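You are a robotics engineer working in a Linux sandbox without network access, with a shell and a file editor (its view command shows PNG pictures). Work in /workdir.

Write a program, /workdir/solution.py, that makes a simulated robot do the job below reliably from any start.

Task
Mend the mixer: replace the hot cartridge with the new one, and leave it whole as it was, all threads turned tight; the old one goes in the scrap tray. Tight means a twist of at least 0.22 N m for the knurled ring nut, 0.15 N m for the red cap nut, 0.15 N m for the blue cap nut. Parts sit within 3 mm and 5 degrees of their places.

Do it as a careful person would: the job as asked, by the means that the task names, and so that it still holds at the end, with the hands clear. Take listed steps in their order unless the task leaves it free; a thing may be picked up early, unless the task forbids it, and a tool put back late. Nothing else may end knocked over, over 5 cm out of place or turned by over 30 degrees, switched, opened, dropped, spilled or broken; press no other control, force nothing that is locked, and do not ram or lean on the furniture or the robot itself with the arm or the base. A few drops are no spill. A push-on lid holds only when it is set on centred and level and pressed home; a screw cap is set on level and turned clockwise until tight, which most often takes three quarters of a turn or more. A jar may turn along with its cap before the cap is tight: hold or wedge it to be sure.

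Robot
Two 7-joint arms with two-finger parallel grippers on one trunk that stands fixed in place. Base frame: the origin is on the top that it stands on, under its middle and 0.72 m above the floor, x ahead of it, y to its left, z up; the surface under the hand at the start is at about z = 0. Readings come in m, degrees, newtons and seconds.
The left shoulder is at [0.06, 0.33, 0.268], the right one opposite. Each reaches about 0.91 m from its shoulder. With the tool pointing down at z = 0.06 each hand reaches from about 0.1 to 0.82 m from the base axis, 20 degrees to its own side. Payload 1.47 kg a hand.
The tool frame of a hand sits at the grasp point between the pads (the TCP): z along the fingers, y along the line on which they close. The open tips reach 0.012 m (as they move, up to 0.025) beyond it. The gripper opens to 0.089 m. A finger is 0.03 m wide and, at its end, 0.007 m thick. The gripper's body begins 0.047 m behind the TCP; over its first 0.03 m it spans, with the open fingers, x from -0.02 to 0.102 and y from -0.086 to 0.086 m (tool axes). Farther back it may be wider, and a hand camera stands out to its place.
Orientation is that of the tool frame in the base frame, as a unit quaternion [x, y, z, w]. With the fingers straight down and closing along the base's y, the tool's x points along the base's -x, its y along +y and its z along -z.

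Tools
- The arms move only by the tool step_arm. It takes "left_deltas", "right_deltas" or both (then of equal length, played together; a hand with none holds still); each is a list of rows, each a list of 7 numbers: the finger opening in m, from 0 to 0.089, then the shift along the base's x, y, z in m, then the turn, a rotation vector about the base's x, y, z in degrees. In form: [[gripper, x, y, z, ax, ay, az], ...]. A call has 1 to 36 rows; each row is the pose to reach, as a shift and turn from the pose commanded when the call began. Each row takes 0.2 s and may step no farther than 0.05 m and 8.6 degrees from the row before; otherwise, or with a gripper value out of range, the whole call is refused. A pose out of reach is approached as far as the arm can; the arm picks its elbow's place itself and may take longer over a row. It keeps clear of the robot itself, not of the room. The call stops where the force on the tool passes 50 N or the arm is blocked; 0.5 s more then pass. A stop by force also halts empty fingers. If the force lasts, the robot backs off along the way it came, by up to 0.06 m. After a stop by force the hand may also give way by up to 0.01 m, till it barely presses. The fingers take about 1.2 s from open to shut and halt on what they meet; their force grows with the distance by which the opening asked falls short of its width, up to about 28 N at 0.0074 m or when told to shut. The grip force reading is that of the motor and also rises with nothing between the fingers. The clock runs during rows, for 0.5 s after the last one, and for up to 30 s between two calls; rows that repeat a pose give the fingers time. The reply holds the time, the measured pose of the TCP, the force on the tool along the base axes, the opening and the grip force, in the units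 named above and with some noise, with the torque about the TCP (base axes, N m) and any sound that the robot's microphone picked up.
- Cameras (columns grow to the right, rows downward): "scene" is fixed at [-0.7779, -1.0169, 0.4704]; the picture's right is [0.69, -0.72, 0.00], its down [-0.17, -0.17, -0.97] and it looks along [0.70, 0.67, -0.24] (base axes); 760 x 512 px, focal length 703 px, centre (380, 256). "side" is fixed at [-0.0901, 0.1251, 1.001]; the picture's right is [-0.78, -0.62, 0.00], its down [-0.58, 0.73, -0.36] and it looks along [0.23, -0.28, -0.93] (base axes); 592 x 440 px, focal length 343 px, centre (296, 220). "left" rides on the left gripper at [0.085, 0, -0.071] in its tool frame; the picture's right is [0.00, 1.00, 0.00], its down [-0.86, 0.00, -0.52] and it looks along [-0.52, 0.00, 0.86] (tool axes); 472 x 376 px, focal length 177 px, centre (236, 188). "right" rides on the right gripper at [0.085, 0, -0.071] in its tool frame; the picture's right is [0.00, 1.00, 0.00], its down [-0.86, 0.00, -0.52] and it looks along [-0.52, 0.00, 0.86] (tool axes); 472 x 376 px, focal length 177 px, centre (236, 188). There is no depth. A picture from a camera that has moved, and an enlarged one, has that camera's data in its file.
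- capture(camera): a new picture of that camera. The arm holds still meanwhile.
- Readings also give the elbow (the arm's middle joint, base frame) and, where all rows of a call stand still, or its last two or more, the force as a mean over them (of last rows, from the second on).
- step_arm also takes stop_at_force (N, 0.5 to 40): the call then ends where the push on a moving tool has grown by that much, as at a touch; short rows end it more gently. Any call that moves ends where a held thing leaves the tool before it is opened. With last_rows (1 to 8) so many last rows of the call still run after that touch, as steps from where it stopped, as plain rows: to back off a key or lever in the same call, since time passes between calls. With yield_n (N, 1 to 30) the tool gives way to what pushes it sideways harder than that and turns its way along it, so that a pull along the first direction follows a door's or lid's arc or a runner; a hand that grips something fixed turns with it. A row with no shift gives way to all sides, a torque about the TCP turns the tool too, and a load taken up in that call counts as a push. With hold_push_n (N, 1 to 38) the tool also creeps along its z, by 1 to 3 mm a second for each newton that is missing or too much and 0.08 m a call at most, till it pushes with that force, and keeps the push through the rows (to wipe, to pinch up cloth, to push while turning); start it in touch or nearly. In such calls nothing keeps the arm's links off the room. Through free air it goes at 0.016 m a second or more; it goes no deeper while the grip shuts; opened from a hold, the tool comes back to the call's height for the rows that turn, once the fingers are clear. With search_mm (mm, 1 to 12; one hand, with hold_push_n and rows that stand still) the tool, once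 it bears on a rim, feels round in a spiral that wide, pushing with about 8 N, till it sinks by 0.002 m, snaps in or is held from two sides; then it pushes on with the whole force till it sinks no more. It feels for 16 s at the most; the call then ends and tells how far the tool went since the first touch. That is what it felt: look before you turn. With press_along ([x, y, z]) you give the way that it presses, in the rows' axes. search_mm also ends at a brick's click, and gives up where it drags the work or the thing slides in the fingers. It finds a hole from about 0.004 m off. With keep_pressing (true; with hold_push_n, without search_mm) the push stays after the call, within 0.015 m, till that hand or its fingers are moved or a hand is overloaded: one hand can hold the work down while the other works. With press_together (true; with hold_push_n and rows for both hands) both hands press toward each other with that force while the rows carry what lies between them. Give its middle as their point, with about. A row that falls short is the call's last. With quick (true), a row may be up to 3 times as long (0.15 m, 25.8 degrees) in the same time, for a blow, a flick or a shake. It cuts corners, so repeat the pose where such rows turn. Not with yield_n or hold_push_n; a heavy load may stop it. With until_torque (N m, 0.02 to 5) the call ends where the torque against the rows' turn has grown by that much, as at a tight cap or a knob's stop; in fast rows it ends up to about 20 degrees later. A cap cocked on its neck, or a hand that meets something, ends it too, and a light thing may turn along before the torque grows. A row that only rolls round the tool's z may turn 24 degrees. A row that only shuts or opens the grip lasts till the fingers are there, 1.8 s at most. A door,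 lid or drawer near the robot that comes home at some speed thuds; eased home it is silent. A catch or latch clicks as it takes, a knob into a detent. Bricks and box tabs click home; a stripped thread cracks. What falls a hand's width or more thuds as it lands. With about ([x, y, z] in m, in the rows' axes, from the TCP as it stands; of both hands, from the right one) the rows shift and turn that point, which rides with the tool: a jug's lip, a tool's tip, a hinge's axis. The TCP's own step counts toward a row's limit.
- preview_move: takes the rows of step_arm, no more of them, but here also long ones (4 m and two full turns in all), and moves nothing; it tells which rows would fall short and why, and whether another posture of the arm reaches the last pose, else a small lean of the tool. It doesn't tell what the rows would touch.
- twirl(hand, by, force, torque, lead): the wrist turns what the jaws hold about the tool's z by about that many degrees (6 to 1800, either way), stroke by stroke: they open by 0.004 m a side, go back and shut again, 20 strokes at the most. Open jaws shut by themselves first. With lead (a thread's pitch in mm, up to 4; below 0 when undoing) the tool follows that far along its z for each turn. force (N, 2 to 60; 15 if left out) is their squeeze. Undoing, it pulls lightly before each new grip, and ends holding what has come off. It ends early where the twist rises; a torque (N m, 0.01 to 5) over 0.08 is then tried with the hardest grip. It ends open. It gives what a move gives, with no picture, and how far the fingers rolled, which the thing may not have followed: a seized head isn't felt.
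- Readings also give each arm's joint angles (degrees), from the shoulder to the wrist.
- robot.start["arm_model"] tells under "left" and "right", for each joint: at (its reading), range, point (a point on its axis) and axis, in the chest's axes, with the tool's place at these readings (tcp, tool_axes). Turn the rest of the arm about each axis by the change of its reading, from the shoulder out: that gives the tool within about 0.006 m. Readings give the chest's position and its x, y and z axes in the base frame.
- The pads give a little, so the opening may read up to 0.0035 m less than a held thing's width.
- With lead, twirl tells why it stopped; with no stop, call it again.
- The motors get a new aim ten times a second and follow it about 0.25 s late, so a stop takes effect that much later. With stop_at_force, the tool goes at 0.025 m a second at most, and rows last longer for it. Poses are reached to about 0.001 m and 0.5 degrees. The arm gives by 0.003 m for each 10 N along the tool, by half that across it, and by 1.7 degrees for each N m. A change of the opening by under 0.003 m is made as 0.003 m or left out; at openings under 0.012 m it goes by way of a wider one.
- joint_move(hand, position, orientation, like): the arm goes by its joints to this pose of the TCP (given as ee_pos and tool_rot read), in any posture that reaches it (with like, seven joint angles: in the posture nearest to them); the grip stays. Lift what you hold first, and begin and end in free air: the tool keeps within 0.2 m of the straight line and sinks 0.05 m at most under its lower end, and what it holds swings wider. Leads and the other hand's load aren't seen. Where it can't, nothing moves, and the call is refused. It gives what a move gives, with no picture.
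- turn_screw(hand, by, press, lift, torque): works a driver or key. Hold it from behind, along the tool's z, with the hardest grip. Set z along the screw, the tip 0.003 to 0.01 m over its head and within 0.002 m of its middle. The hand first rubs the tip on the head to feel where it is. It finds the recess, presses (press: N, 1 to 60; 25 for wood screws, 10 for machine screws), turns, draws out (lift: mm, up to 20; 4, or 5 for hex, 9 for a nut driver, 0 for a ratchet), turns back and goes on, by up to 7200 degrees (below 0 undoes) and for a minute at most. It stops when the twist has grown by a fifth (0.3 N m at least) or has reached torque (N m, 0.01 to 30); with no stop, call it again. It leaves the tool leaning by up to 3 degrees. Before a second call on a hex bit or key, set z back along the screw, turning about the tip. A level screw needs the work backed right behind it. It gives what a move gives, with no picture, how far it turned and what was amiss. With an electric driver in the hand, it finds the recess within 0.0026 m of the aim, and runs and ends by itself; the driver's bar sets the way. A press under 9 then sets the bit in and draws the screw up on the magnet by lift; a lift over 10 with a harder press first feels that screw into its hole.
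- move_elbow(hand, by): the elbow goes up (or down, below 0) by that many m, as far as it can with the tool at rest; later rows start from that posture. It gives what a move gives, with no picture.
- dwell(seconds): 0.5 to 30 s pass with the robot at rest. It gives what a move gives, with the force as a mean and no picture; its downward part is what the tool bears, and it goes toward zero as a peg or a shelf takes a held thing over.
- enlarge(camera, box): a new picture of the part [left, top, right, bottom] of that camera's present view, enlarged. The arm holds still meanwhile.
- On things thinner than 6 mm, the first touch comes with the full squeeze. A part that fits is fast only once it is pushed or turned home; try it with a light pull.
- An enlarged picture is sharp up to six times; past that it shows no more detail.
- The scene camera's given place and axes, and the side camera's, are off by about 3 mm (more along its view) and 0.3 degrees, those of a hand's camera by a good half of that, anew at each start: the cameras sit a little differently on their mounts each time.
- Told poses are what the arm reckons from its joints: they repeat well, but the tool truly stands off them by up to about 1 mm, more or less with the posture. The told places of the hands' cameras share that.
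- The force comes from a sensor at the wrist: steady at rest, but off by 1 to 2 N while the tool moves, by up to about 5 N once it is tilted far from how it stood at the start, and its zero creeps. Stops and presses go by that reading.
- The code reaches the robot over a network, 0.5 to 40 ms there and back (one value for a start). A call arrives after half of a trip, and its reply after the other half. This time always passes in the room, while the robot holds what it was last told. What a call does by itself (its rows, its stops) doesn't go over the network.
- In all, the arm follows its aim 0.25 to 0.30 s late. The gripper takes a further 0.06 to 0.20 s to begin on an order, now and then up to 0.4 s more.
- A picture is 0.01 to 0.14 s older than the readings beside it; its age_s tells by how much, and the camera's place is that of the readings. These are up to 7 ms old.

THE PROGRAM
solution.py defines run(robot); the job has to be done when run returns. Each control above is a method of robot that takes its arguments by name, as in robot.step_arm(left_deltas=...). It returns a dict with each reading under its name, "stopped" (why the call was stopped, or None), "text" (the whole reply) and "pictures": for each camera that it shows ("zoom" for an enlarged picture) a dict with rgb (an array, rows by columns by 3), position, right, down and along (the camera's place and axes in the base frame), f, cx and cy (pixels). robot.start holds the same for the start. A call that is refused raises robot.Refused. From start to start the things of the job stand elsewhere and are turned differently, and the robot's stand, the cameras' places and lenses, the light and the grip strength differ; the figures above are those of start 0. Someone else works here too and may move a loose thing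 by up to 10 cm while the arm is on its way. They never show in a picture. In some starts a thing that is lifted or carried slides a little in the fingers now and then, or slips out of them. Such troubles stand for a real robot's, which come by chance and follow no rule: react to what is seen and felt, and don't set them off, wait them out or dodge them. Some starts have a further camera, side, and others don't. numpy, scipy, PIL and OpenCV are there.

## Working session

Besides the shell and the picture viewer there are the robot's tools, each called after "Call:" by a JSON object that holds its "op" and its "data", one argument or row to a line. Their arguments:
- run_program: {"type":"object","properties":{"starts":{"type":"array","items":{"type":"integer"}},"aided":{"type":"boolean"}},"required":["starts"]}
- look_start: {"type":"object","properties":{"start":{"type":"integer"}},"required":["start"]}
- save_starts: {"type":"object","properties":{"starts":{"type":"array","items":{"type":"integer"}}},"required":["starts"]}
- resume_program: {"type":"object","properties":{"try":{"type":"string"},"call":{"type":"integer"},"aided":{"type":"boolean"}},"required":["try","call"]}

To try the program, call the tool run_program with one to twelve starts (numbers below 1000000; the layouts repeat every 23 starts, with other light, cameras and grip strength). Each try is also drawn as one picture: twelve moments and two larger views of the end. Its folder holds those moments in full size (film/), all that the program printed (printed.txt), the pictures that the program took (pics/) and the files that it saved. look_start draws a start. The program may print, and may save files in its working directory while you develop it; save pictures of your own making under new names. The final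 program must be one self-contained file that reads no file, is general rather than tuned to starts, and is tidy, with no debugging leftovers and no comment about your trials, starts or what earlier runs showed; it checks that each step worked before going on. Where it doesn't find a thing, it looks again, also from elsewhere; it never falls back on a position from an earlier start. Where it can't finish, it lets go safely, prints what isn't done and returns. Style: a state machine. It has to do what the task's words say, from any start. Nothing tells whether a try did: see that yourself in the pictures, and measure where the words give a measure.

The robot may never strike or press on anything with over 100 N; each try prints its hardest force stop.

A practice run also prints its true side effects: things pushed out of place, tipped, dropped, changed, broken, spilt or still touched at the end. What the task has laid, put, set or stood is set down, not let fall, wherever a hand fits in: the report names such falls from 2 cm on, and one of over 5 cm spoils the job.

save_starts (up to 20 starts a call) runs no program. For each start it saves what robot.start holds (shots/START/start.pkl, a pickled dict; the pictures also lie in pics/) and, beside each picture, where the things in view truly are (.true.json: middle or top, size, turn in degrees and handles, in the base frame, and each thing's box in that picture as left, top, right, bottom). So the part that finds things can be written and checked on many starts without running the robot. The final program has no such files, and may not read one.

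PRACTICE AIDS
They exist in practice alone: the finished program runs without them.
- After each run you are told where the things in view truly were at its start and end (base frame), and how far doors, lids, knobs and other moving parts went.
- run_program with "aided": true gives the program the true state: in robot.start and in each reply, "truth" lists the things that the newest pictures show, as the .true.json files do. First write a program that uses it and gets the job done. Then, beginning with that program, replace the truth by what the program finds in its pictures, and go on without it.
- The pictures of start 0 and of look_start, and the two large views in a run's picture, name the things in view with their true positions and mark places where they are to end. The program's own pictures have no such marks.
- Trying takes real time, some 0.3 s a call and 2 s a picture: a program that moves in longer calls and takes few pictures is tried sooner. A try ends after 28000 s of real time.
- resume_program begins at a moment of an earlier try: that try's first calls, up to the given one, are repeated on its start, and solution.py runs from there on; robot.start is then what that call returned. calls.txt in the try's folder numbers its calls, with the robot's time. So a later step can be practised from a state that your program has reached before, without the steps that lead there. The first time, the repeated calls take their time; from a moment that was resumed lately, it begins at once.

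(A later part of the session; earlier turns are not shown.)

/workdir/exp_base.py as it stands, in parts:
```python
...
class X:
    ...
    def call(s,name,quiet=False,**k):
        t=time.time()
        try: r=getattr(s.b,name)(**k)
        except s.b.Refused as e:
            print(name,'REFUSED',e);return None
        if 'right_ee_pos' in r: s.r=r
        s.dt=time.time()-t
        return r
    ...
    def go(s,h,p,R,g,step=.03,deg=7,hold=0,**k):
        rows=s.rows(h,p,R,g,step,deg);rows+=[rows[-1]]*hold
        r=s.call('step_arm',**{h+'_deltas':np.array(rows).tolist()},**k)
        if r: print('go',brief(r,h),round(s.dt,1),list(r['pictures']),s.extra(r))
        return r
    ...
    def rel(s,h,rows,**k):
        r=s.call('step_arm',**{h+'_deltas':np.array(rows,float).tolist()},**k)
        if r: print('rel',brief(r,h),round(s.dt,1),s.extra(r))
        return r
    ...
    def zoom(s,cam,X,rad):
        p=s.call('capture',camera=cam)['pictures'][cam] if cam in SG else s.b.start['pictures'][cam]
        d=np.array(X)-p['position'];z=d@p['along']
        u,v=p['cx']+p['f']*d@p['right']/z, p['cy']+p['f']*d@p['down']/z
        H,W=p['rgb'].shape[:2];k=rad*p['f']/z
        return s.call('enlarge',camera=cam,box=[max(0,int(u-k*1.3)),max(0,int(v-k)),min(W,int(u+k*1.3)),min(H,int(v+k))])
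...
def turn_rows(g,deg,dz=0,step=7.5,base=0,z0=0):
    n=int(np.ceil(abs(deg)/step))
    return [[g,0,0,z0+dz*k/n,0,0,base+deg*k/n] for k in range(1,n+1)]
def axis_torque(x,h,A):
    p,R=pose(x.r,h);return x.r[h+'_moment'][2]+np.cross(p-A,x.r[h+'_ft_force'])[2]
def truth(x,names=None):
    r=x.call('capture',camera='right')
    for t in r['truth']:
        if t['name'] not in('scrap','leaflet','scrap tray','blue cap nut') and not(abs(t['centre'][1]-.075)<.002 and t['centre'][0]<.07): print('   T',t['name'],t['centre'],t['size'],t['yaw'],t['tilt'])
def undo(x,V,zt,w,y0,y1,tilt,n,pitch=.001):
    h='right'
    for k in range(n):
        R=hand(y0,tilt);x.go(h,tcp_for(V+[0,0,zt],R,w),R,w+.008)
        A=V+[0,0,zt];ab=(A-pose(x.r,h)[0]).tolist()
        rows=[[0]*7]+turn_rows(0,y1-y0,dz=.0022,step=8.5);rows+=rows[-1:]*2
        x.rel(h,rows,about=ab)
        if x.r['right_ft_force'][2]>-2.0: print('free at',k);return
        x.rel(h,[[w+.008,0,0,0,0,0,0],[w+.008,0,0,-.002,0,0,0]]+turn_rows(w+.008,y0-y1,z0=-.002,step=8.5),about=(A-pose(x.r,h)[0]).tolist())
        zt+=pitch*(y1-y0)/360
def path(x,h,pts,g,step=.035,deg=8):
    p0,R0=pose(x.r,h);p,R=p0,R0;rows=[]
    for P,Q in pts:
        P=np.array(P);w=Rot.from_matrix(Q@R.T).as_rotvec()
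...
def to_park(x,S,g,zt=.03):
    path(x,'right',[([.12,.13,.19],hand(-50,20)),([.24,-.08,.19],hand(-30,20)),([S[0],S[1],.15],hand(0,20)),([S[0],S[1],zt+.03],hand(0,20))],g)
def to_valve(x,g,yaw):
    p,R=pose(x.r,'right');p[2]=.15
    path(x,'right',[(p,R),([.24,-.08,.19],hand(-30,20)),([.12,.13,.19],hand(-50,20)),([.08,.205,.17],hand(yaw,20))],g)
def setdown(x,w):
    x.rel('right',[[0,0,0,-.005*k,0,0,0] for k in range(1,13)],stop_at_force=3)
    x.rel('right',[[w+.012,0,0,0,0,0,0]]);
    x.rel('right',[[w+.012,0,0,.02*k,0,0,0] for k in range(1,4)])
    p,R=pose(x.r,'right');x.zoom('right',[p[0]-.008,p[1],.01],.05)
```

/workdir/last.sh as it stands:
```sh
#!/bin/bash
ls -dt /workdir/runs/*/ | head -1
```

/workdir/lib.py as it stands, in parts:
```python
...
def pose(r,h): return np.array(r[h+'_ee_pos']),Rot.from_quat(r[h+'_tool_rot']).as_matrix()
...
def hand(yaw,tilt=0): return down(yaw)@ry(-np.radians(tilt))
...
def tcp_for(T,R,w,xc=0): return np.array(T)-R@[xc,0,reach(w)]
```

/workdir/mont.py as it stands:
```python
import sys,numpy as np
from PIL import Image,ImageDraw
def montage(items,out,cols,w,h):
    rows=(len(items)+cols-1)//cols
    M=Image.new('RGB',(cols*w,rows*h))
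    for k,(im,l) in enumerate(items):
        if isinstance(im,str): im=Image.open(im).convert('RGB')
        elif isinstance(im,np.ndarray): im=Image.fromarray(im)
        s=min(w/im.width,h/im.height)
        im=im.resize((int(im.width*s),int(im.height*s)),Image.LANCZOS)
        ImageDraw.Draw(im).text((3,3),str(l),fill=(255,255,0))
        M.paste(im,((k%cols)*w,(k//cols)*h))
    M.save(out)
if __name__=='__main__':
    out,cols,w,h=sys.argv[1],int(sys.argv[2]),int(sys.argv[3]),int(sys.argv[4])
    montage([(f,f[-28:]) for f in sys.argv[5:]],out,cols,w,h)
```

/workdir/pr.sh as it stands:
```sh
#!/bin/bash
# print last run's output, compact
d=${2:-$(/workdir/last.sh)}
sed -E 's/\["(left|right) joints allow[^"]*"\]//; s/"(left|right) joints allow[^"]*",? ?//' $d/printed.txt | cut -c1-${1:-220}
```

Call:
{"op": "resume_program", "data": {
  "try": "012_start7",
  "call": 150,
  "aided": true
}}

```text
start 7: the program ran to its end; ended at 256 s after 21 calls; force stops 0; side effects: none; picture: runs/013_start7/film.png
truly, at the start (base frame, m): new cartridge middle [0.315, 0.448, 0.039], turned -102.0 degrees; chrome shroud middle [0.065, 0.225, 0.062], turned -90.0 degrees; tap lever middle [0.043, 0.225, 0.089], turned -90.0 degrees; chrome shroud middle [0.065, 0.075, 0.062], turned -90.0 degrees; tap lever middle [0.043, 0.075, 0.089], turned -90.0 degrees; red cap nut middle [0.065, 0.225, 0.106], turned -90.0 degrees; blue cap nut middle [0.065, 0.075, 0.106], turned -90.0 degrees; scrap top [0.235, -0.15, 0.004], turned -90.0 degrees; leaflet middle [0.409, 0.19, 0.133], turned -94.0 degrees; scrap tray middle [0.235, -0.15, 0.015], turned -90.0 degrees
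truly, at the end (base frame, m): new cartridge middle [0.315, 0.448, 0.039], turned -102.0 degrees; chrome shroud middle [0.352, -0.42, 0.018], turned -15.0 degrees; tap lever middle [0.447, -0.293, 0.009], turned -53.0 degrees; chrome shroud middle [0.065, 0.075, 0.062], turned -90.0 degrees; tap lever middle [0.043, 0.075, 0.089], turned -90.0 degrees; knurled ring nut middle [0.065, 0.225, 0.058], turned -90.0 degrees; blue cap nut middle [0.065, 0.075, 0.106], turned -90.0 degrees; hot cartridge middle [0.065, 0.225, 0.069], turned -90.0 degrees; scrap top [0.235, -0.15, 0.004], turned -90.0 degrees; leaflet middle [0.409, 0.19, 0.133], turned -94.0 degrees; scrap tray middle [0.235, -0.15, 0.015], turned -90.0 degrees
17.3, 147.2, 126.4, 33.5, 21.4, 143.4] st=stopped in row 7 (right hand): the held thing left the tool; the commanded pose is now the measured one 2.8 ["right joints allow a turn about the tool's z of: [40.0, -130.0]", 'stopped in row 7 (right hand): the held thing left the tool; the commanded pose is now the measured one']
   T new cartridge [0.315, 0.448, 0.039] [0.02, 0.02, 0.078] -102.0 0
   T chrome shroud [0.352, -0.42, 0.018] [0.046, 0.046, 0.036] -15.0 0
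   T tap lever [0.447, -0.293, 0.009] [0.028, 0.072, 0.018] -53.0 0
   T knurled ring nut [0.065, 0.225, 0.058] [0.038, 0.038, 0.026] -94.0 0
   T red cap nut [0.352, -0.279, 0.008] [0.024, 0.024, 0.016] -14.0 0
   T hot cartridge [0.065, 0.225, 0.069] [0.02, 0.02, 0.078] -90.0 0
rel t=245.6 p=[0.1027, 0.1579, 0.1642] F=[-1.0, 0.3, -0.1] M=[-0.03, -0.12, -0.05] o=0.0 g=20.8 q=[-59.9, 0.5, 141.8, 134.0, 22.9, 32.5, 123.3] st=stopped in row 3 (right hand): the held thing left the tool; the commanded pose is now the measured one 1.3 ["right joints allow a turn about the tool's z of: [50.0, -290.0]", 'stopped in row 3 (right hand): the held thing left the tool; the commanded pose is now the measured one']
rel t=248.6 p=[0.1027, 0.1577, 0.1045] F=[-1.2, 0.6, 0.2] M=[-0.07, -0.18, -0.06] o=0.0 g=20.5 q=[-59.8, -9.2, 143.0, 135.0, 40.9, 26.8, 108.8] st=None 1.8 ["right joints allow a turn about the tool's z of: [70.0, -290.0]"]
rel t=250.3 p=[0.1028, 0.1577, 0.1044] F=[-1.3, 0.4, 0.0] M=[-0.04, -0.18, -0.06] o=0.0575 g=0.0 q=[-59.8, -9.2, 143.0, 135.0, 40.9, 26.8, 108.7] st=None 1.0 ["right joints allow a turn about the tool's z of: [70.0, -290.0]"]
rel t=251.5 p=[0.1028, 0.1575, 0.1639] F=[-1.2, 0.7, 0.2] M=[-0.09, -0.17, -0.06] o=0.0575 g=0.1 q=[-55.6, 0.6, 137.4, 134.1, 22.7, 32.4, 123.6] st=None 0.7 ["right joints allow a turn about the tool's z of: [50.0, -290.0]"]
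rel t=256.1 p=[0.0798, 0.2057, 0.1704] F=[-1.0, 0.6, 0.6] M=[-0.08, -0.14, -0.06] o=0.0495 g=0.1 q=[-52.6, -7.1, 139.2, 127.2, 18.8, 29.1, 152.7] st=None 2.5 ["right joints allow a turn about the tool's z of: [20.0, -150.0]"]
   T new cartridge [0.315, 0.448, 0.039] [0.02, 0.02, 0.078] -102.0 0
   T chrome shroud [0.352, -0.42, 0.018] [0.046, 0.046, 0.036] -15.0 0
   T tap lever [0.447, -0.293, 0.009] [0.028, 0.072, 0.018] -53.0 0
   T knurled ring nut [0.065, 0.225, 0.058] [0.038, 0.038, 0.026] -90.0 0
   T red cap nut [0.352, -0.279, 0.008] [0.024, 0.024, 0.016] -14.0 0
   T hot cartridge [0.065, 0.225, 0.069] [0.02, 0.02, 0.078] -90.0 0
```

```bash
cd /workdir; ./pr.sh 250 | head -6 | sed -E 's/q=\[[^]]*\]//'; python3 mont.py v/a.png 3 600 470 $(ls runs/013_start7/pics/*zoom.png | sed -n '1p;4p;5p'); cat > e1.py <<'E'
def run(robot):
    x=X(robot);h='right'
    V=np.array([.065,.225,0])
    truth(x)
    R=hand(-80,20)
    x.go(h,tcp_for(V+[0,0,.11],R,.038),R,.046)
    undo(x,V,.053,.038,-100,-55,20,40,pitch=.0015)
    truth(x)
    x.rel(h,[[0,0,0,.002*k,0,0,0] for k in range(1,3)])
    x.rel(h,[[0,0,0,.004*k,0,0,0] for k in range(1,19)],stop_at_force=10)
    x.zoom('right',V+[0,0,.07],.05)
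    truth(x)
E
cat lib.py exp_base.py e1.py > solution.py
```

```text
go t=236.6 p=[0.0666, 0.2168, 0.1322] F=[-1.2, 0.4, 0.2] M=[-0.04, -0.17, -0.08] o=0.058 g=0.0  st=None 0.7 [] 
go t=239.2 p=[0.0664, 0.2168, 0.0812] F=[-1.0, 0.7, 0.2] M=[-0.08, -0.13, -0.06] o=0.058 g=0.1  st=None 1.6 [] 
rel t=241.0 p=[0.0667, 0.217, 0.0815] F=[-0.9, 0.3, 0.3] M=[-0.02, -0.15, -0.01] o=0.0372 g=26.9  st=None 2.3 
rel t=242.3 p=[0.0667, 0.217, 0.0815] F=[-0.7, 3.7, -6.1] M=[0.01, -0.11, -0.07] o=0.0372 g=26.2  st=None 1.7 
rel t=244.4 p=[0.0661, 0.22, 0.1104] F=[-0.7, 0.1, -1.0] M=[-0.02, -0.11, -0.07] o=0.0075 g=26.9  st=stopped in row 7 (right hand): the held thing left the tool; the commanded pose is now the measured 
   T new cartridge [0.315, 0.448, 0.039] [0.02, 0.02, 0.078] -102.0 0
```

View /workdir/v/a.png

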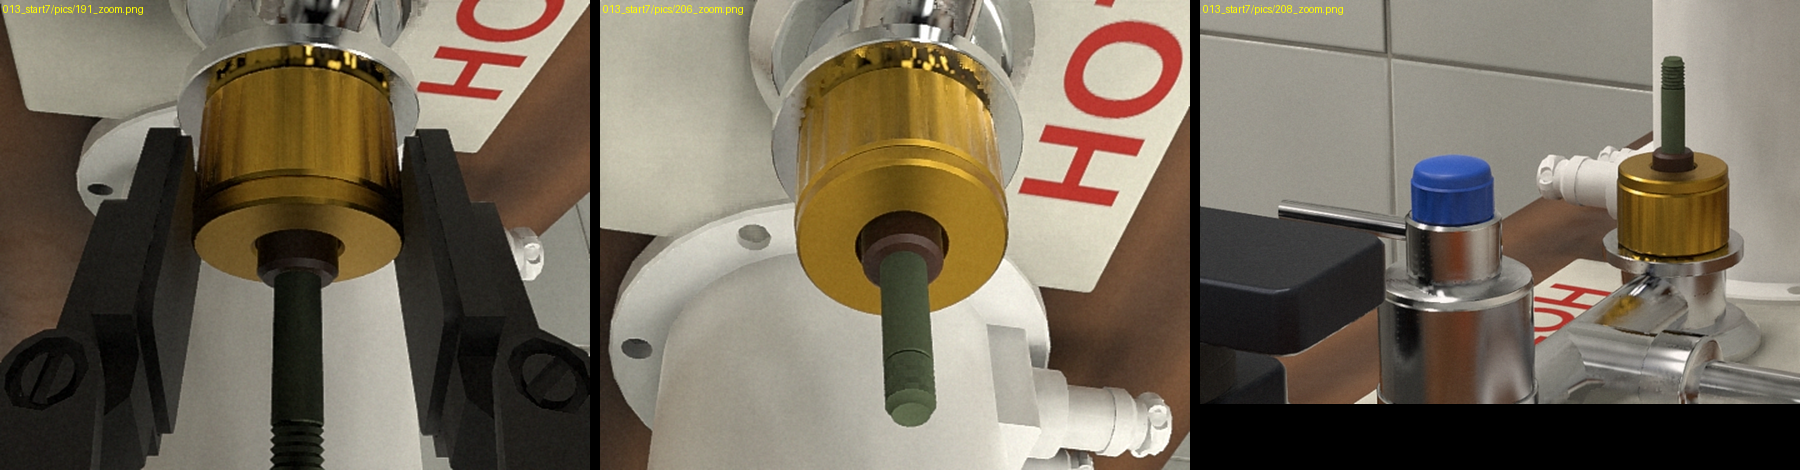

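Call:
{"op": "resume_program", "data": {
  "try": "012_start7",
  "call": 150,
  "aided": true
}}

```text
start 7: the program ran to its end; ended at 306 s after 37 calls; force stops 0; side effects: mx nut hot is still touched; picture: runs/014_start7/film.png
truly, at the start (base frame, m): new cartridge middle [0.315, 0.448, 0.039], turned -102.0 degrees; chrome shroud middle [0.065, 0.225, 0.062], turned -90.0 degrees; tap lever middle [0.043, 0.225, 0.089], turned -90.0 degrees; chrome shroud middle [0.065, 0.075, 0.062], turned -90.0 degrees; tap lever middle [0.043, 0.075, 0.089], turned -90.0 degrees; red cap nut middle [0.065, 0.225, 0.106], turned -90.0 degrees; blue cap nut middle [0.065, 0.075, 0.106], turned -90.0 degrees; scrap top [0.235, -0.15, 0.004], turned -90.0 degrees; leaflet middle [0.409, 0.19, 0.133], turned -94.0 degrees; scrap tray middle [0.235, -0.15, 0.015], turned -90.0 degrees
truly, at the end (base frame, m): new cartridge middle [0.315, 0.448, 0.039], turned -102.0 degrees; chrome shroud middle [0.065, 0.075, 0.062], turned -90.0 degrees; tap lever middle [0.043, 0.075, 0.089], turned -90.0 degrees; knurled ring nut middle [0.065, 0.225, 0.059], turned 8.0 degrees; blue cap nut middle [0.065, 0.075, 0.106], turned -90.0 degrees; hot cartridge middle [0.065, 0.225, 0.069], turned -90.0 degrees; scrap top [0.235, -0.15, 0.004], turned -90.0 degrees; leaflet middle [0.409, 0.19, 0.133], turned -94.0 degrees; scrap tray middle [0.235, -0.15, 0.015], turned -90.0 degrees
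=[-0.02, -0.09, -0.05] o=0.0465 g=0.0 q=[-42.8, -26.6, 135.4, 126.5, 40.3, 18.5, 162.2] st=None 2.7 ["right joints allow a turn about the tool's z of: [0.0, -80.0]"]
go t=292.7 p=[0.0629, 0.2162, 0.0772] F=[-0.7, 0.3, 0.2] M=[-0.03, -0.1, -0.06] o=0.0465 g=0.0 q=[-42.7, -26.5, 135.5, 126.6, 40.3, 18.4, 162.2] st=None 0.5 [] ["right joints allow a turn about the tool's z of: [0.0, -80.0]"]
rel t=295.6 p=[0.0707, 0.2175, 0.0771] F=[2.2, 4.6, -6.3] M=[0.09, -0.4, -0.15] o=0.0367 g=26.7 q=[-64.7, -22.6, 151.0, 121.9, 48.4, 29.8, 103.6] st=None 3.9 ["right joints allow a turn about the tool's z of: [80.0, -50.0]"]
rel t=299.1 p=[0.0633, 0.2157, 0.0772] F=[-0.9, 0.5, -0.2] M=[-0.04, -0.12, -0.07] o=0.0465 g=0.0 q=[-42.4, -26.8, 134.9, 126.3, 41.0, 19.2, 161.5] st=None 3.2 ["right joints allow a turn about the tool's z of: [0.0, -80.0]"]
go t=299.8 p=[0.0626, 0.2166, 0.0767] F=[-0.5, 0.4, 0.2] M=[-0.05, -0.07, -0.05] o=0.0465 g=0.1 q=[-43.3, -26.4, 136.1, 126.6, 38.3, 18.1, 164.1] st=None 0.5 [] ["right joints allow a turn about the tool's z of: [0.0, -80.0]"]
rel t=302.8 p=[0.0699, 0.2184, 0.0775] F=[1.4, 0.9, -0.3] M=[-0.06, -0.28, -0.05] o=0.038 g=27.1 q=[-66.6, -22.3, 153.1, 121.9, 47.3, 29.1, 104.2] st=None 3.3 ["right joints allow a turn about the tool's z of: [80.0, -50.0]"]
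free at 9
   T new cartridge [0.315, 0.448, 0.039] [0.02, 0.02, 0.078] -102.0 0
   T knurled ring nut [0.065, 0.225, 0.059] [0.038, 0.038, 0.026] 7.0 0
   T hot cartridge [0.065, 0.225, 0.069] [0.02, 0.02, 0.078] -90.0 0
rel t=303.8 p=[0.0699, 0.2184, 0.0775] F=[2.1, 6.6, -9.4] M=[0.04, -0.22, -0.09] o=0.038 g=27.0 q=[-66.4, -22.3, 152.9, 121.9, 47.1, 29.2, 104.5] st=None 1.3 ["right joints allow a turn about the tool's z of: [80.0, -50.0]"]
rel t=305.4 p=[0.0713, 0.2158, 0.0913] F=[1.3, -6.6, 4.4] M=[0.0, -0.27, -0.06] o=0.0372 g=26.8 q=[-64.2, -20.3, 150.3, 122.6, 44.7, 30.1, 106.6] st=stopped in row 6 (right hand): the force on the tool changed by as much as was asked; the commanded pose now lies on the row's line, as far along as the tool got 2.0 ["right joints allow a turn about the tool's z of: [80.0, -50.0]", "stopped in row 6 (right hand): the force on the tool changed by as much as was asked; the commanded pose now lies on the row's line, as far along as the tool got"]
   T new cartridge [0.315, 0.448, 0.039] [0.02, 0.02, 0.078] -102.0 0
   T knurled ring nut [0.065, 0.225, 0.059] [0.038, 0.038, 0.026] 8.0 0
   T hot cartridge [0.065, 0.225, 0.069] [0.02, 0.02, 0.078] -90.0 0
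```

```bash
cd /workdir; python3 - <<'E'
s=open('exp_base.py').read()
s=s.replace("""        if x.r['right_ft_force'][2]>-2.0: print('free at',k);return
""","""        if x.r['right_ft_force'][2]>-2.0:
            z=pose(x.r,h)[0][2]
            x.rel(h,[[0,0,0,.0015*j,0,0,0] for j in range(1,5)],stop_at_force=5)
            if not x.r['stopped'] and x.r['right_ft_force'][2]>-2.5: print('free at',k);return
            x.rel(h,[[0,0,0,-.002,0,0,0]])
""")
open('exp_base.py','w').write(s)
E
cat > e1.py <<'E'
def tighten(x,V,zt,w,y0,y1,tilt,n,lim,pitch=.0015):
    h='right'
    for k in range(n):
        R=hand(y1,tilt)
        if k: x.go(h,tcp_for(V+[0,0,zt],R,w),R,w+.008)
        A=V+[0,0,zt];ab=(A-pose(x.r,h)[0]).tolist()
        rows=[[0]*7]+turn_rows(0,y0-y1,dz=-.001,step=8.5);rows+=rows[-1:]*2
        x.rel(h,rows,about=ab,until_torque=lim)
        print('  tq',k,axis_torque(x,h,A))
        if x.r['stopped']: return
        x.rel(h,[[w+.008,0,0,0,0,0,0]]+turn_rows(w+.008,y1-y0,step=8.5),about=(A-pose(x.r,h)[0]).tolist())
        if k%4==0: truth(x)
        zt-=pitch*(y1-y0)/360
def run(robot):
    x=X(robot);h='right'
    V=np.array([.065,.225,0])
    R=hand(-80,20)
    x.go(h,tcp_for(V+[0,0,.11],R,.038),R,.046)
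    undo(x,V,.053,.038,-100,-55,20,40,pitch=.0015)
    truth(x)
    pn,Rn=pose(x.r,h)
    x.rel(h,[[0,0,0,.004*k,0,0,0] for k in range(1,19)],stop_at_force=10)
    x.zoom('right',V+[0,0,.07],.05)
    truth(x)
    to_park(x,[.48,-.42],0,.04);setdown(x,.038)
    to_valve(x,.03,-80)
    x.zoom('right',V+[0,0,.06],.04)
    x.go(h,tcp_for(V+[0,0,.079],R,.008),R,.02)
    x.rel(h,[[0]*7]);x.zoom('right',V+[0,0,.07],.04)
    x.rel(h,[[0,0,0,.002*k,0,0,0] for k in range(1,4)])
    x.rel(h,[[0,0,0,.002*k,0,0,0] for k in range(1,4)])
    x.rel(h,[[0,0,0,.004*k,0,0,0] for k in range(1,15)],stop_at_force=30)
    x.zoom('right',V+[0,0,.07],.05);x.zoom('right',V+[0,0,.06],.025);truth(x)
    x.call('enlarge',camera='scene',box=[300,210,400,290])
E
cat lib.py exp_base.py e1.py > solution.py
```

```text
(no output)
```

Call:
{"op": "resume_program", "data": {
  "try": "012_start7",
  "call": 150,
  "aided": true
}}

```text
start 7: the program ran to its end; ended at 423 s after 102 calls; force stops 0; side effects: mx worn is still touched; picture: runs/015_start7/film.png
truly, at the start (base frame, m): new cartridge middle [0.315, 0.448, 0.039], turned -102.0 degrees; chrome shroud middle [0.065, 0.225, 0.062], turned -90.0 degrees; tap lever middle [0.043, 0.225, 0.089], turned -90.0 degrees; chrome shroud middle [0.065, 0.075, 0.062], turned -90.0 degrees; tap lever middle [0.043, 0.075, 0.089], turned -90.0 degrees; red cap nut middle [0.065, 0.225, 0.106], turned -90.0 degrees; blue cap nut middle [0.065, 0.075, 0.106], turned -90.0 degrees; scrap top [0.235, -0.15, 0.004], turned -90.0 degrees; leaflet middle [0.409, 0.19, 0.133], turned -94.0 degrees; scrap tray middle [0.235, -0.15, 0.015], turned -90.0 degrees
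truly, at the end (base frame, m): new cartridge middle [0.315, 0.448, 0.039], turned -102.0 degrees; chrome shroud middle [0.065, 0.075, 0.062], turned -90.0 degrees; tap lever middle [0.043, 0.075, 0.089], turned -90.0 degrees; knurled ring nut middle [0.064, 0.227, 0.124], turned -86.0 degrees; blue cap nut middle [0.065, 0.075, 0.106], turned -90.0 degrees; hot cartridge middle [0.064, 0.226, 0.135], turned -90.0 degrees; scrap top [0.235, -0.15, 0.004], turned -90.0 degrees; leaflet middle [0.409, 0.19, 0.133], turned -94.0 degrees; scrap tray middle [0.235, -0.15, 0.015], turned -90.0 degrees
e held thing left the tool; the commanded pose is now the measured one 1.3 ["right joints allow a turn about the tool's z of: [60.0, -280.0]", 'stopped in row 3 (right hand): the held thing left the tool; the commanded pose is now the measured one']
rel t=407.1 p=[0.1003, 0.1644, 0.1007] F=[-0.7, 0.1, 0.3] M=[0.02, -0.1, -0.07] o=0.0 g=20.5 q=[-59.5, -12.3, 141.5, 131.5, 43.9, 31.8, 99.1] st=None 2.0 ["right joints allow a turn about the tool's z of: [80.0, -280.0]"]
rel t=408.6 p=[0.1008, 0.1649, 0.1004] F=[-0.5, 0.4, 0.3] M=[-0.03, -0.08, -0.05] o=0.0505 g=0.0 q=[-59.5, -12.4, 141.4, 131.4, 44.0, 31.9, 98.9] st=None 1.0 ["right joints allow a turn about the tool's z of: [80.0, -280.0]"]
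rel t=409.8 p=[0.1005, 0.1639, 0.1605] F=[-0.7, 0.3, 0.0] M=[0.0, -0.1, -0.06] o=0.0505 g=0.1 q=[-54.2, -3.1, 135.2, 130.5, 28.3, 36.9, 111.9] st=None 0.8 ["right joints allow a turn about the tool's z of: [60.0, -280.0]"]
rel t=414.8 p=[0.0798, 0.2057, 0.17] F=[-0.6, 0.6, 0.5] M=[-0.08, -0.08, -0.06] o=0.0305 g=0.0 q=[-55.2, -6.9, 141.9, 127.4, 17.9, 28.7, 153.4] st=None 3.0 ["right joints allow a turn about the tool's z of: [20.0, -150.0]"]
go t=416.0 p=[0.0671, 0.2165, 0.1031] F=[-0.6, -0.2, 3.2] M=[-0.14, -0.1, -0.05] o=0.0205 g=0.1 q=[-61.0, -17.2, 150.7, 126.9, 32.8, 20.8, 143.2] st=None 0.8 [] ["right joints allow a turn about the tool's z of: [50.0, -140.0]"]
rel t=417.4 p=[0.0669, 0.2167, 0.1036] F=[-0.9, -0.6, 3.9] M=[-0.16, -0.13, -0.09] o=0.0075 g=26.7 q=[-61.0, -17.2, 150.7, 126.9, 32.8, 20.9, 143.2] st=None 1.5 ["right joints allow a turn about the tool's z of: [50.0, -140.0]"]
rel t=418.6 p=[0.0668, 0.2165, 0.1036] F=[-0.5, 5.3, -8.0] M=[0.1, -0.09, -0.09] o=0.0075 g=27.0 q=[-60.6, -17.2, 150.4, 126.9, 32.7, 20.8, 143.3] st=None 1.4 ["right joints allow a turn about the tool's z of: [40.0, -140.0]"]
rel t=419.8 p=[0.0667, 0.2159, 0.1051] F=[-0.6, 5.6, -12.3] M=[0.04, -0.13, -0.07] o=0.0075 g=27.0 q=[-60.0, -17.1, 149.7, 126.9, 31.9, 21.3, 144.1] st=None 1.5 ["right joints allow a turn about the tool's z of: [40.0, -140.0]"]
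rel t=423.1 p=[0.0665, 0.2163, 0.1711] F=[-0.7, 0.5, -1.4] M=[-0.06, -0.09, -0.07] o=0.0075 g=26.7 q=[-53.1, -8.9, 141.1, 125.2, 19.4, 29.4, 154.0] st=None 5.5 ["right joints allow a turn about the tool's z of: [40.0, -140.0]"]
   T new cartridge [0.315, 0.448, 0.039] [0.02, 0.02, 0.078] -102.0 0
   T knurled ring nut [0.064, 0.227, 0.124] [0.038, 0.038, 0.026] -86.0 4
   T hot cartridge [0.064, 0.226, 0.135] [0.02, 0.02, 0.078] -90.0 4
```

```bash
cd /workdir; ./pr.sh 200 | sed -E 's/q=\[[^]]*\]//' | grep -E 'g=2|free|knurled' | cut -c1-150 | head -44;  python3 mont.py v/a.png 3 600 470 $(ls runs/015_start7/pics/*zoom.png | sed -n '1p;4p;5p;6p;7p')
```

```text
rel t=240.7 p=[0.0696, 0.2189, 0.0763] F=[1.0, 2.3, -2.4] M=[-0.05, -0.13, -0.11] o=0.0372 g=26.9  st=None 4.2 
rel t=247.4 p=[0.0705, 0.2178, 0.0758] F=[1.2, -0.9, -3.2] M=[-0.09, -0.1, -0.07] o=0.038 g=26.3  st=None 3.8 
rel t=254.5 p=[0.0707, 0.2178, 0.0758] F=[1.2, 2.8, -4.5] M=[-0.04, -0.22, -0.13] o=0.0372 g=26.6  st=None 4.0 
rel t=261.0 p=[0.07, 0.2181, 0.0758] F=[1.7, 2.6, -3.4] M=[-0.02, -0.12, -0.1] o=0.038 g=27.3  st=None 3.3 
rel t=267.9 p=[0.0705, 0.2175, 0.0763] F=[0.5, 4.1, -5.6] M=[0.04, -0.25, -0.14] o=0.0367 g=26.8  st=None 3.9 
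rel t=274.5 p=[0.0704, 0.2177, 0.0761] F=[1.8, 5.8, -4.9] M=[-0.05, -0.1, -0.16] o=0.038 g=25.9  st=None 3.7 
rel t=280.6 p=[0.0699, 0.2186, 0.0765] F=[1.9, 3.6, -4.9] M=[0.01, -0.12, -0.1] o=0.0367 g=26.7  st=None 3.6 
rel t=287.6 p=[0.0704, 0.2177, 0.0763] F=[2.7, 3.4, -3.7] M=[0.03, -0.25, -0.12] o=0.038 g=26.1  st=None 3.3 
rel t=294.7 p=[0.07, 0.2182, 0.0767] F=[2.2, 2.0, -1.8] M=[0.07, -0.27, -0.06] o=0.0367 g=26.8  st=None 4.0 
rel t=295.6 p=[0.07, 0.2183, 0.0767] F=[1.4, 2.9, -0.1] M=[-0.11, -0.03, -0.12] o=0.0367 g=27.2  st=stopped in row 2 (right hand): the force on the to
rel t=296.3 p=[0.07, 0.2182, 0.0767] F=[1.2, -1.6, 3.4] M=[0.04, -0.38, -0.07] o=0.0367 g=27.2  st=None 1.3 
rel t=303.8 p=[0.07, 0.2184, 0.0784] F=[2.5, 5.9, -4.7] M=[-0.01, -0.25, -0.09] o=0.038 g=26.9  st=None 3.6 
rel t=310.9 p=[0.0703, 0.2181, 0.0772] F=[-0.8, 0.2, -2.5] M=[0.05, -0.46, -0.06] o=0.0367 g=27.4  st=None 4.1 
rel t=318.2 p=[0.0706, 0.2176, 0.0778] F=[2.9, 3.4, -3.1] M=[-0.02, -0.09, -0.13] o=0.038 g=26.5  st=None 3.2 
rel t=325.4 p=[0.0703, 0.218, 0.0777] F=[0.2, 1.6, -4.7] M=[0.02, -0.2, -0.07] o=0.0367 g=27.2  st=None 3.7 
rel t=331.9 p=[0.0704, 0.2181, 0.0781] F=[1.2, 2.6, -2.8] M=[-0.01, -0.16, -0.13] o=0.038 g=27.5  st=None 3.4 
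rel t=338.4 p=[0.0703, 0.2174, 0.0779] F=[2.7, 4.4, -3.1] M=[-0.07, -0.14, -0.11] o=0.0367 g=26.9  st=None 3.7 
rel t=345.1 p=[0.0702, 0.2179, 0.0781] F=[2.7, 4.6, -2.9] M=[-0.06, -0.14, -0.12] o=0.038 g=26.1  st=None 3.4 
rel t=351.6 p=[0.0703, 0.218, 0.0774] F=[1.3, 6.6, -3.2] M=[-0.05, -0.09, -0.12] o=0.0367 g=26.5  st=None 3.8 
rel t=358.1 p=[0.07, 0.2182, 0.0788] F=[2.2, 3.1, -4.1] M=[-0.06, -0.14, -0.1] o=0.038 g=27.0  st=None 3.1 
rel t=365.0 p=[0.0701, 0.2182, 0.0793] F=[2.2, 3.5, -4.6] M=[-0.03, -0.18, -0.11] o=0.0367 g=27.2  st=None 3.4 
rel t=372.3 p=[0.0703, 0.2183, 0.0791] F=[2.0, 3.1, -2.2] M=[-0.06, -0.12, -0.1] o=0.038 g=27.0  st=None 3.1 
rel t=378.9 p=[0.0699, 0.2184, 0.0799] F=[2.4, 4.0, -4.2] M=[0.0, -0.16, -0.14] o=0.0367 g=25.6  st=None 3.4 
rel t=385.4 p=[0.0703, 0.2182, 0.0788] F=[2.1, 3.4, -2.7] M=[-0.05, -0.19, -0.15] o=0.038 g=26.5  st=None 3.2 
rel t=392.5 p=[0.07, 0.2182, 0.079] F=[-1.4, 1.2, -7.4] M=[-0.03, -0.12, 0.0] o=0.0367 g=26.7  st=None 3.5 
rel t=399.4 p=[0.0699, 0.2176, 0.0819] F=[2.4, 0.3, -1.4] M=[-0.01, -0.18, -0.1] o=0.038 g=27.2  st=None 3.2 
rel t=400.9 p=[0.0691, 0.2179, 0.0877] F=[-0.8, 0.1, -0.5] M=[0.0, -0.14, -0.07] o=0.038 g=27.0  st=None 1.7 
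free at 23
   T knurled ring nut [0.064, 0.225, 0.07] [0.038, 0.038, 0.026] -83.0 1
   T knurled ring nut [0.065, 0.225, 0.062] [0.038, 0.038, 0.026] -87.0 0
rel t=404.1 p=[0.1006, 0.1643, 0.1607] F=[-0.7, 0.6, 0.2] M=[-0.05, -0.11, -0.06] o=0.0 g=20.2  st=stopped in row 3 (right hand): the held thing left 
rel t=407.1 p=[0.1003, 0.1644, 0.1007] F=[-0.7, 0.1, 0.3] M=[0.02, -0.1, -0.07] o=0.0 g=20.5  st=None 2.0 
rel t=417.4 p=[0.0669, 0.2167, 0.1036] F=[-0.9, -0.6, 3.9] M=[-0.16, -0.13, -0.09] o=0.0075 g=26.7  st=None 1.5 
rel t=418.6 p=[0.0668, 0.2165, 0.1036] F=[-0.5, 5.3, -8.0] M=[0.1, -0.09, -0.09] o=0.0075 g=27.0  st=None 1.4 
rel t=419.8 p=[0.0667, 0.2159, 0.1051] F=[-0.6, 5.6, -12.3] M=[0.04, -0.13, -0.07] o=0.0075 g=27.0  st=None 1.5 
rel t=423.1 p=[0.0665, 0.2163, 0.1711] F=[-0.7, 0.5, -1.4] M=[-0.06, -0.09, -0.07] o=0.0075 g=26.7  st=None 5.5 
   T knurled ring nut [0.064, 0.227, 0.124] [0.038, 0.038, 0.026] -86.0 4
```

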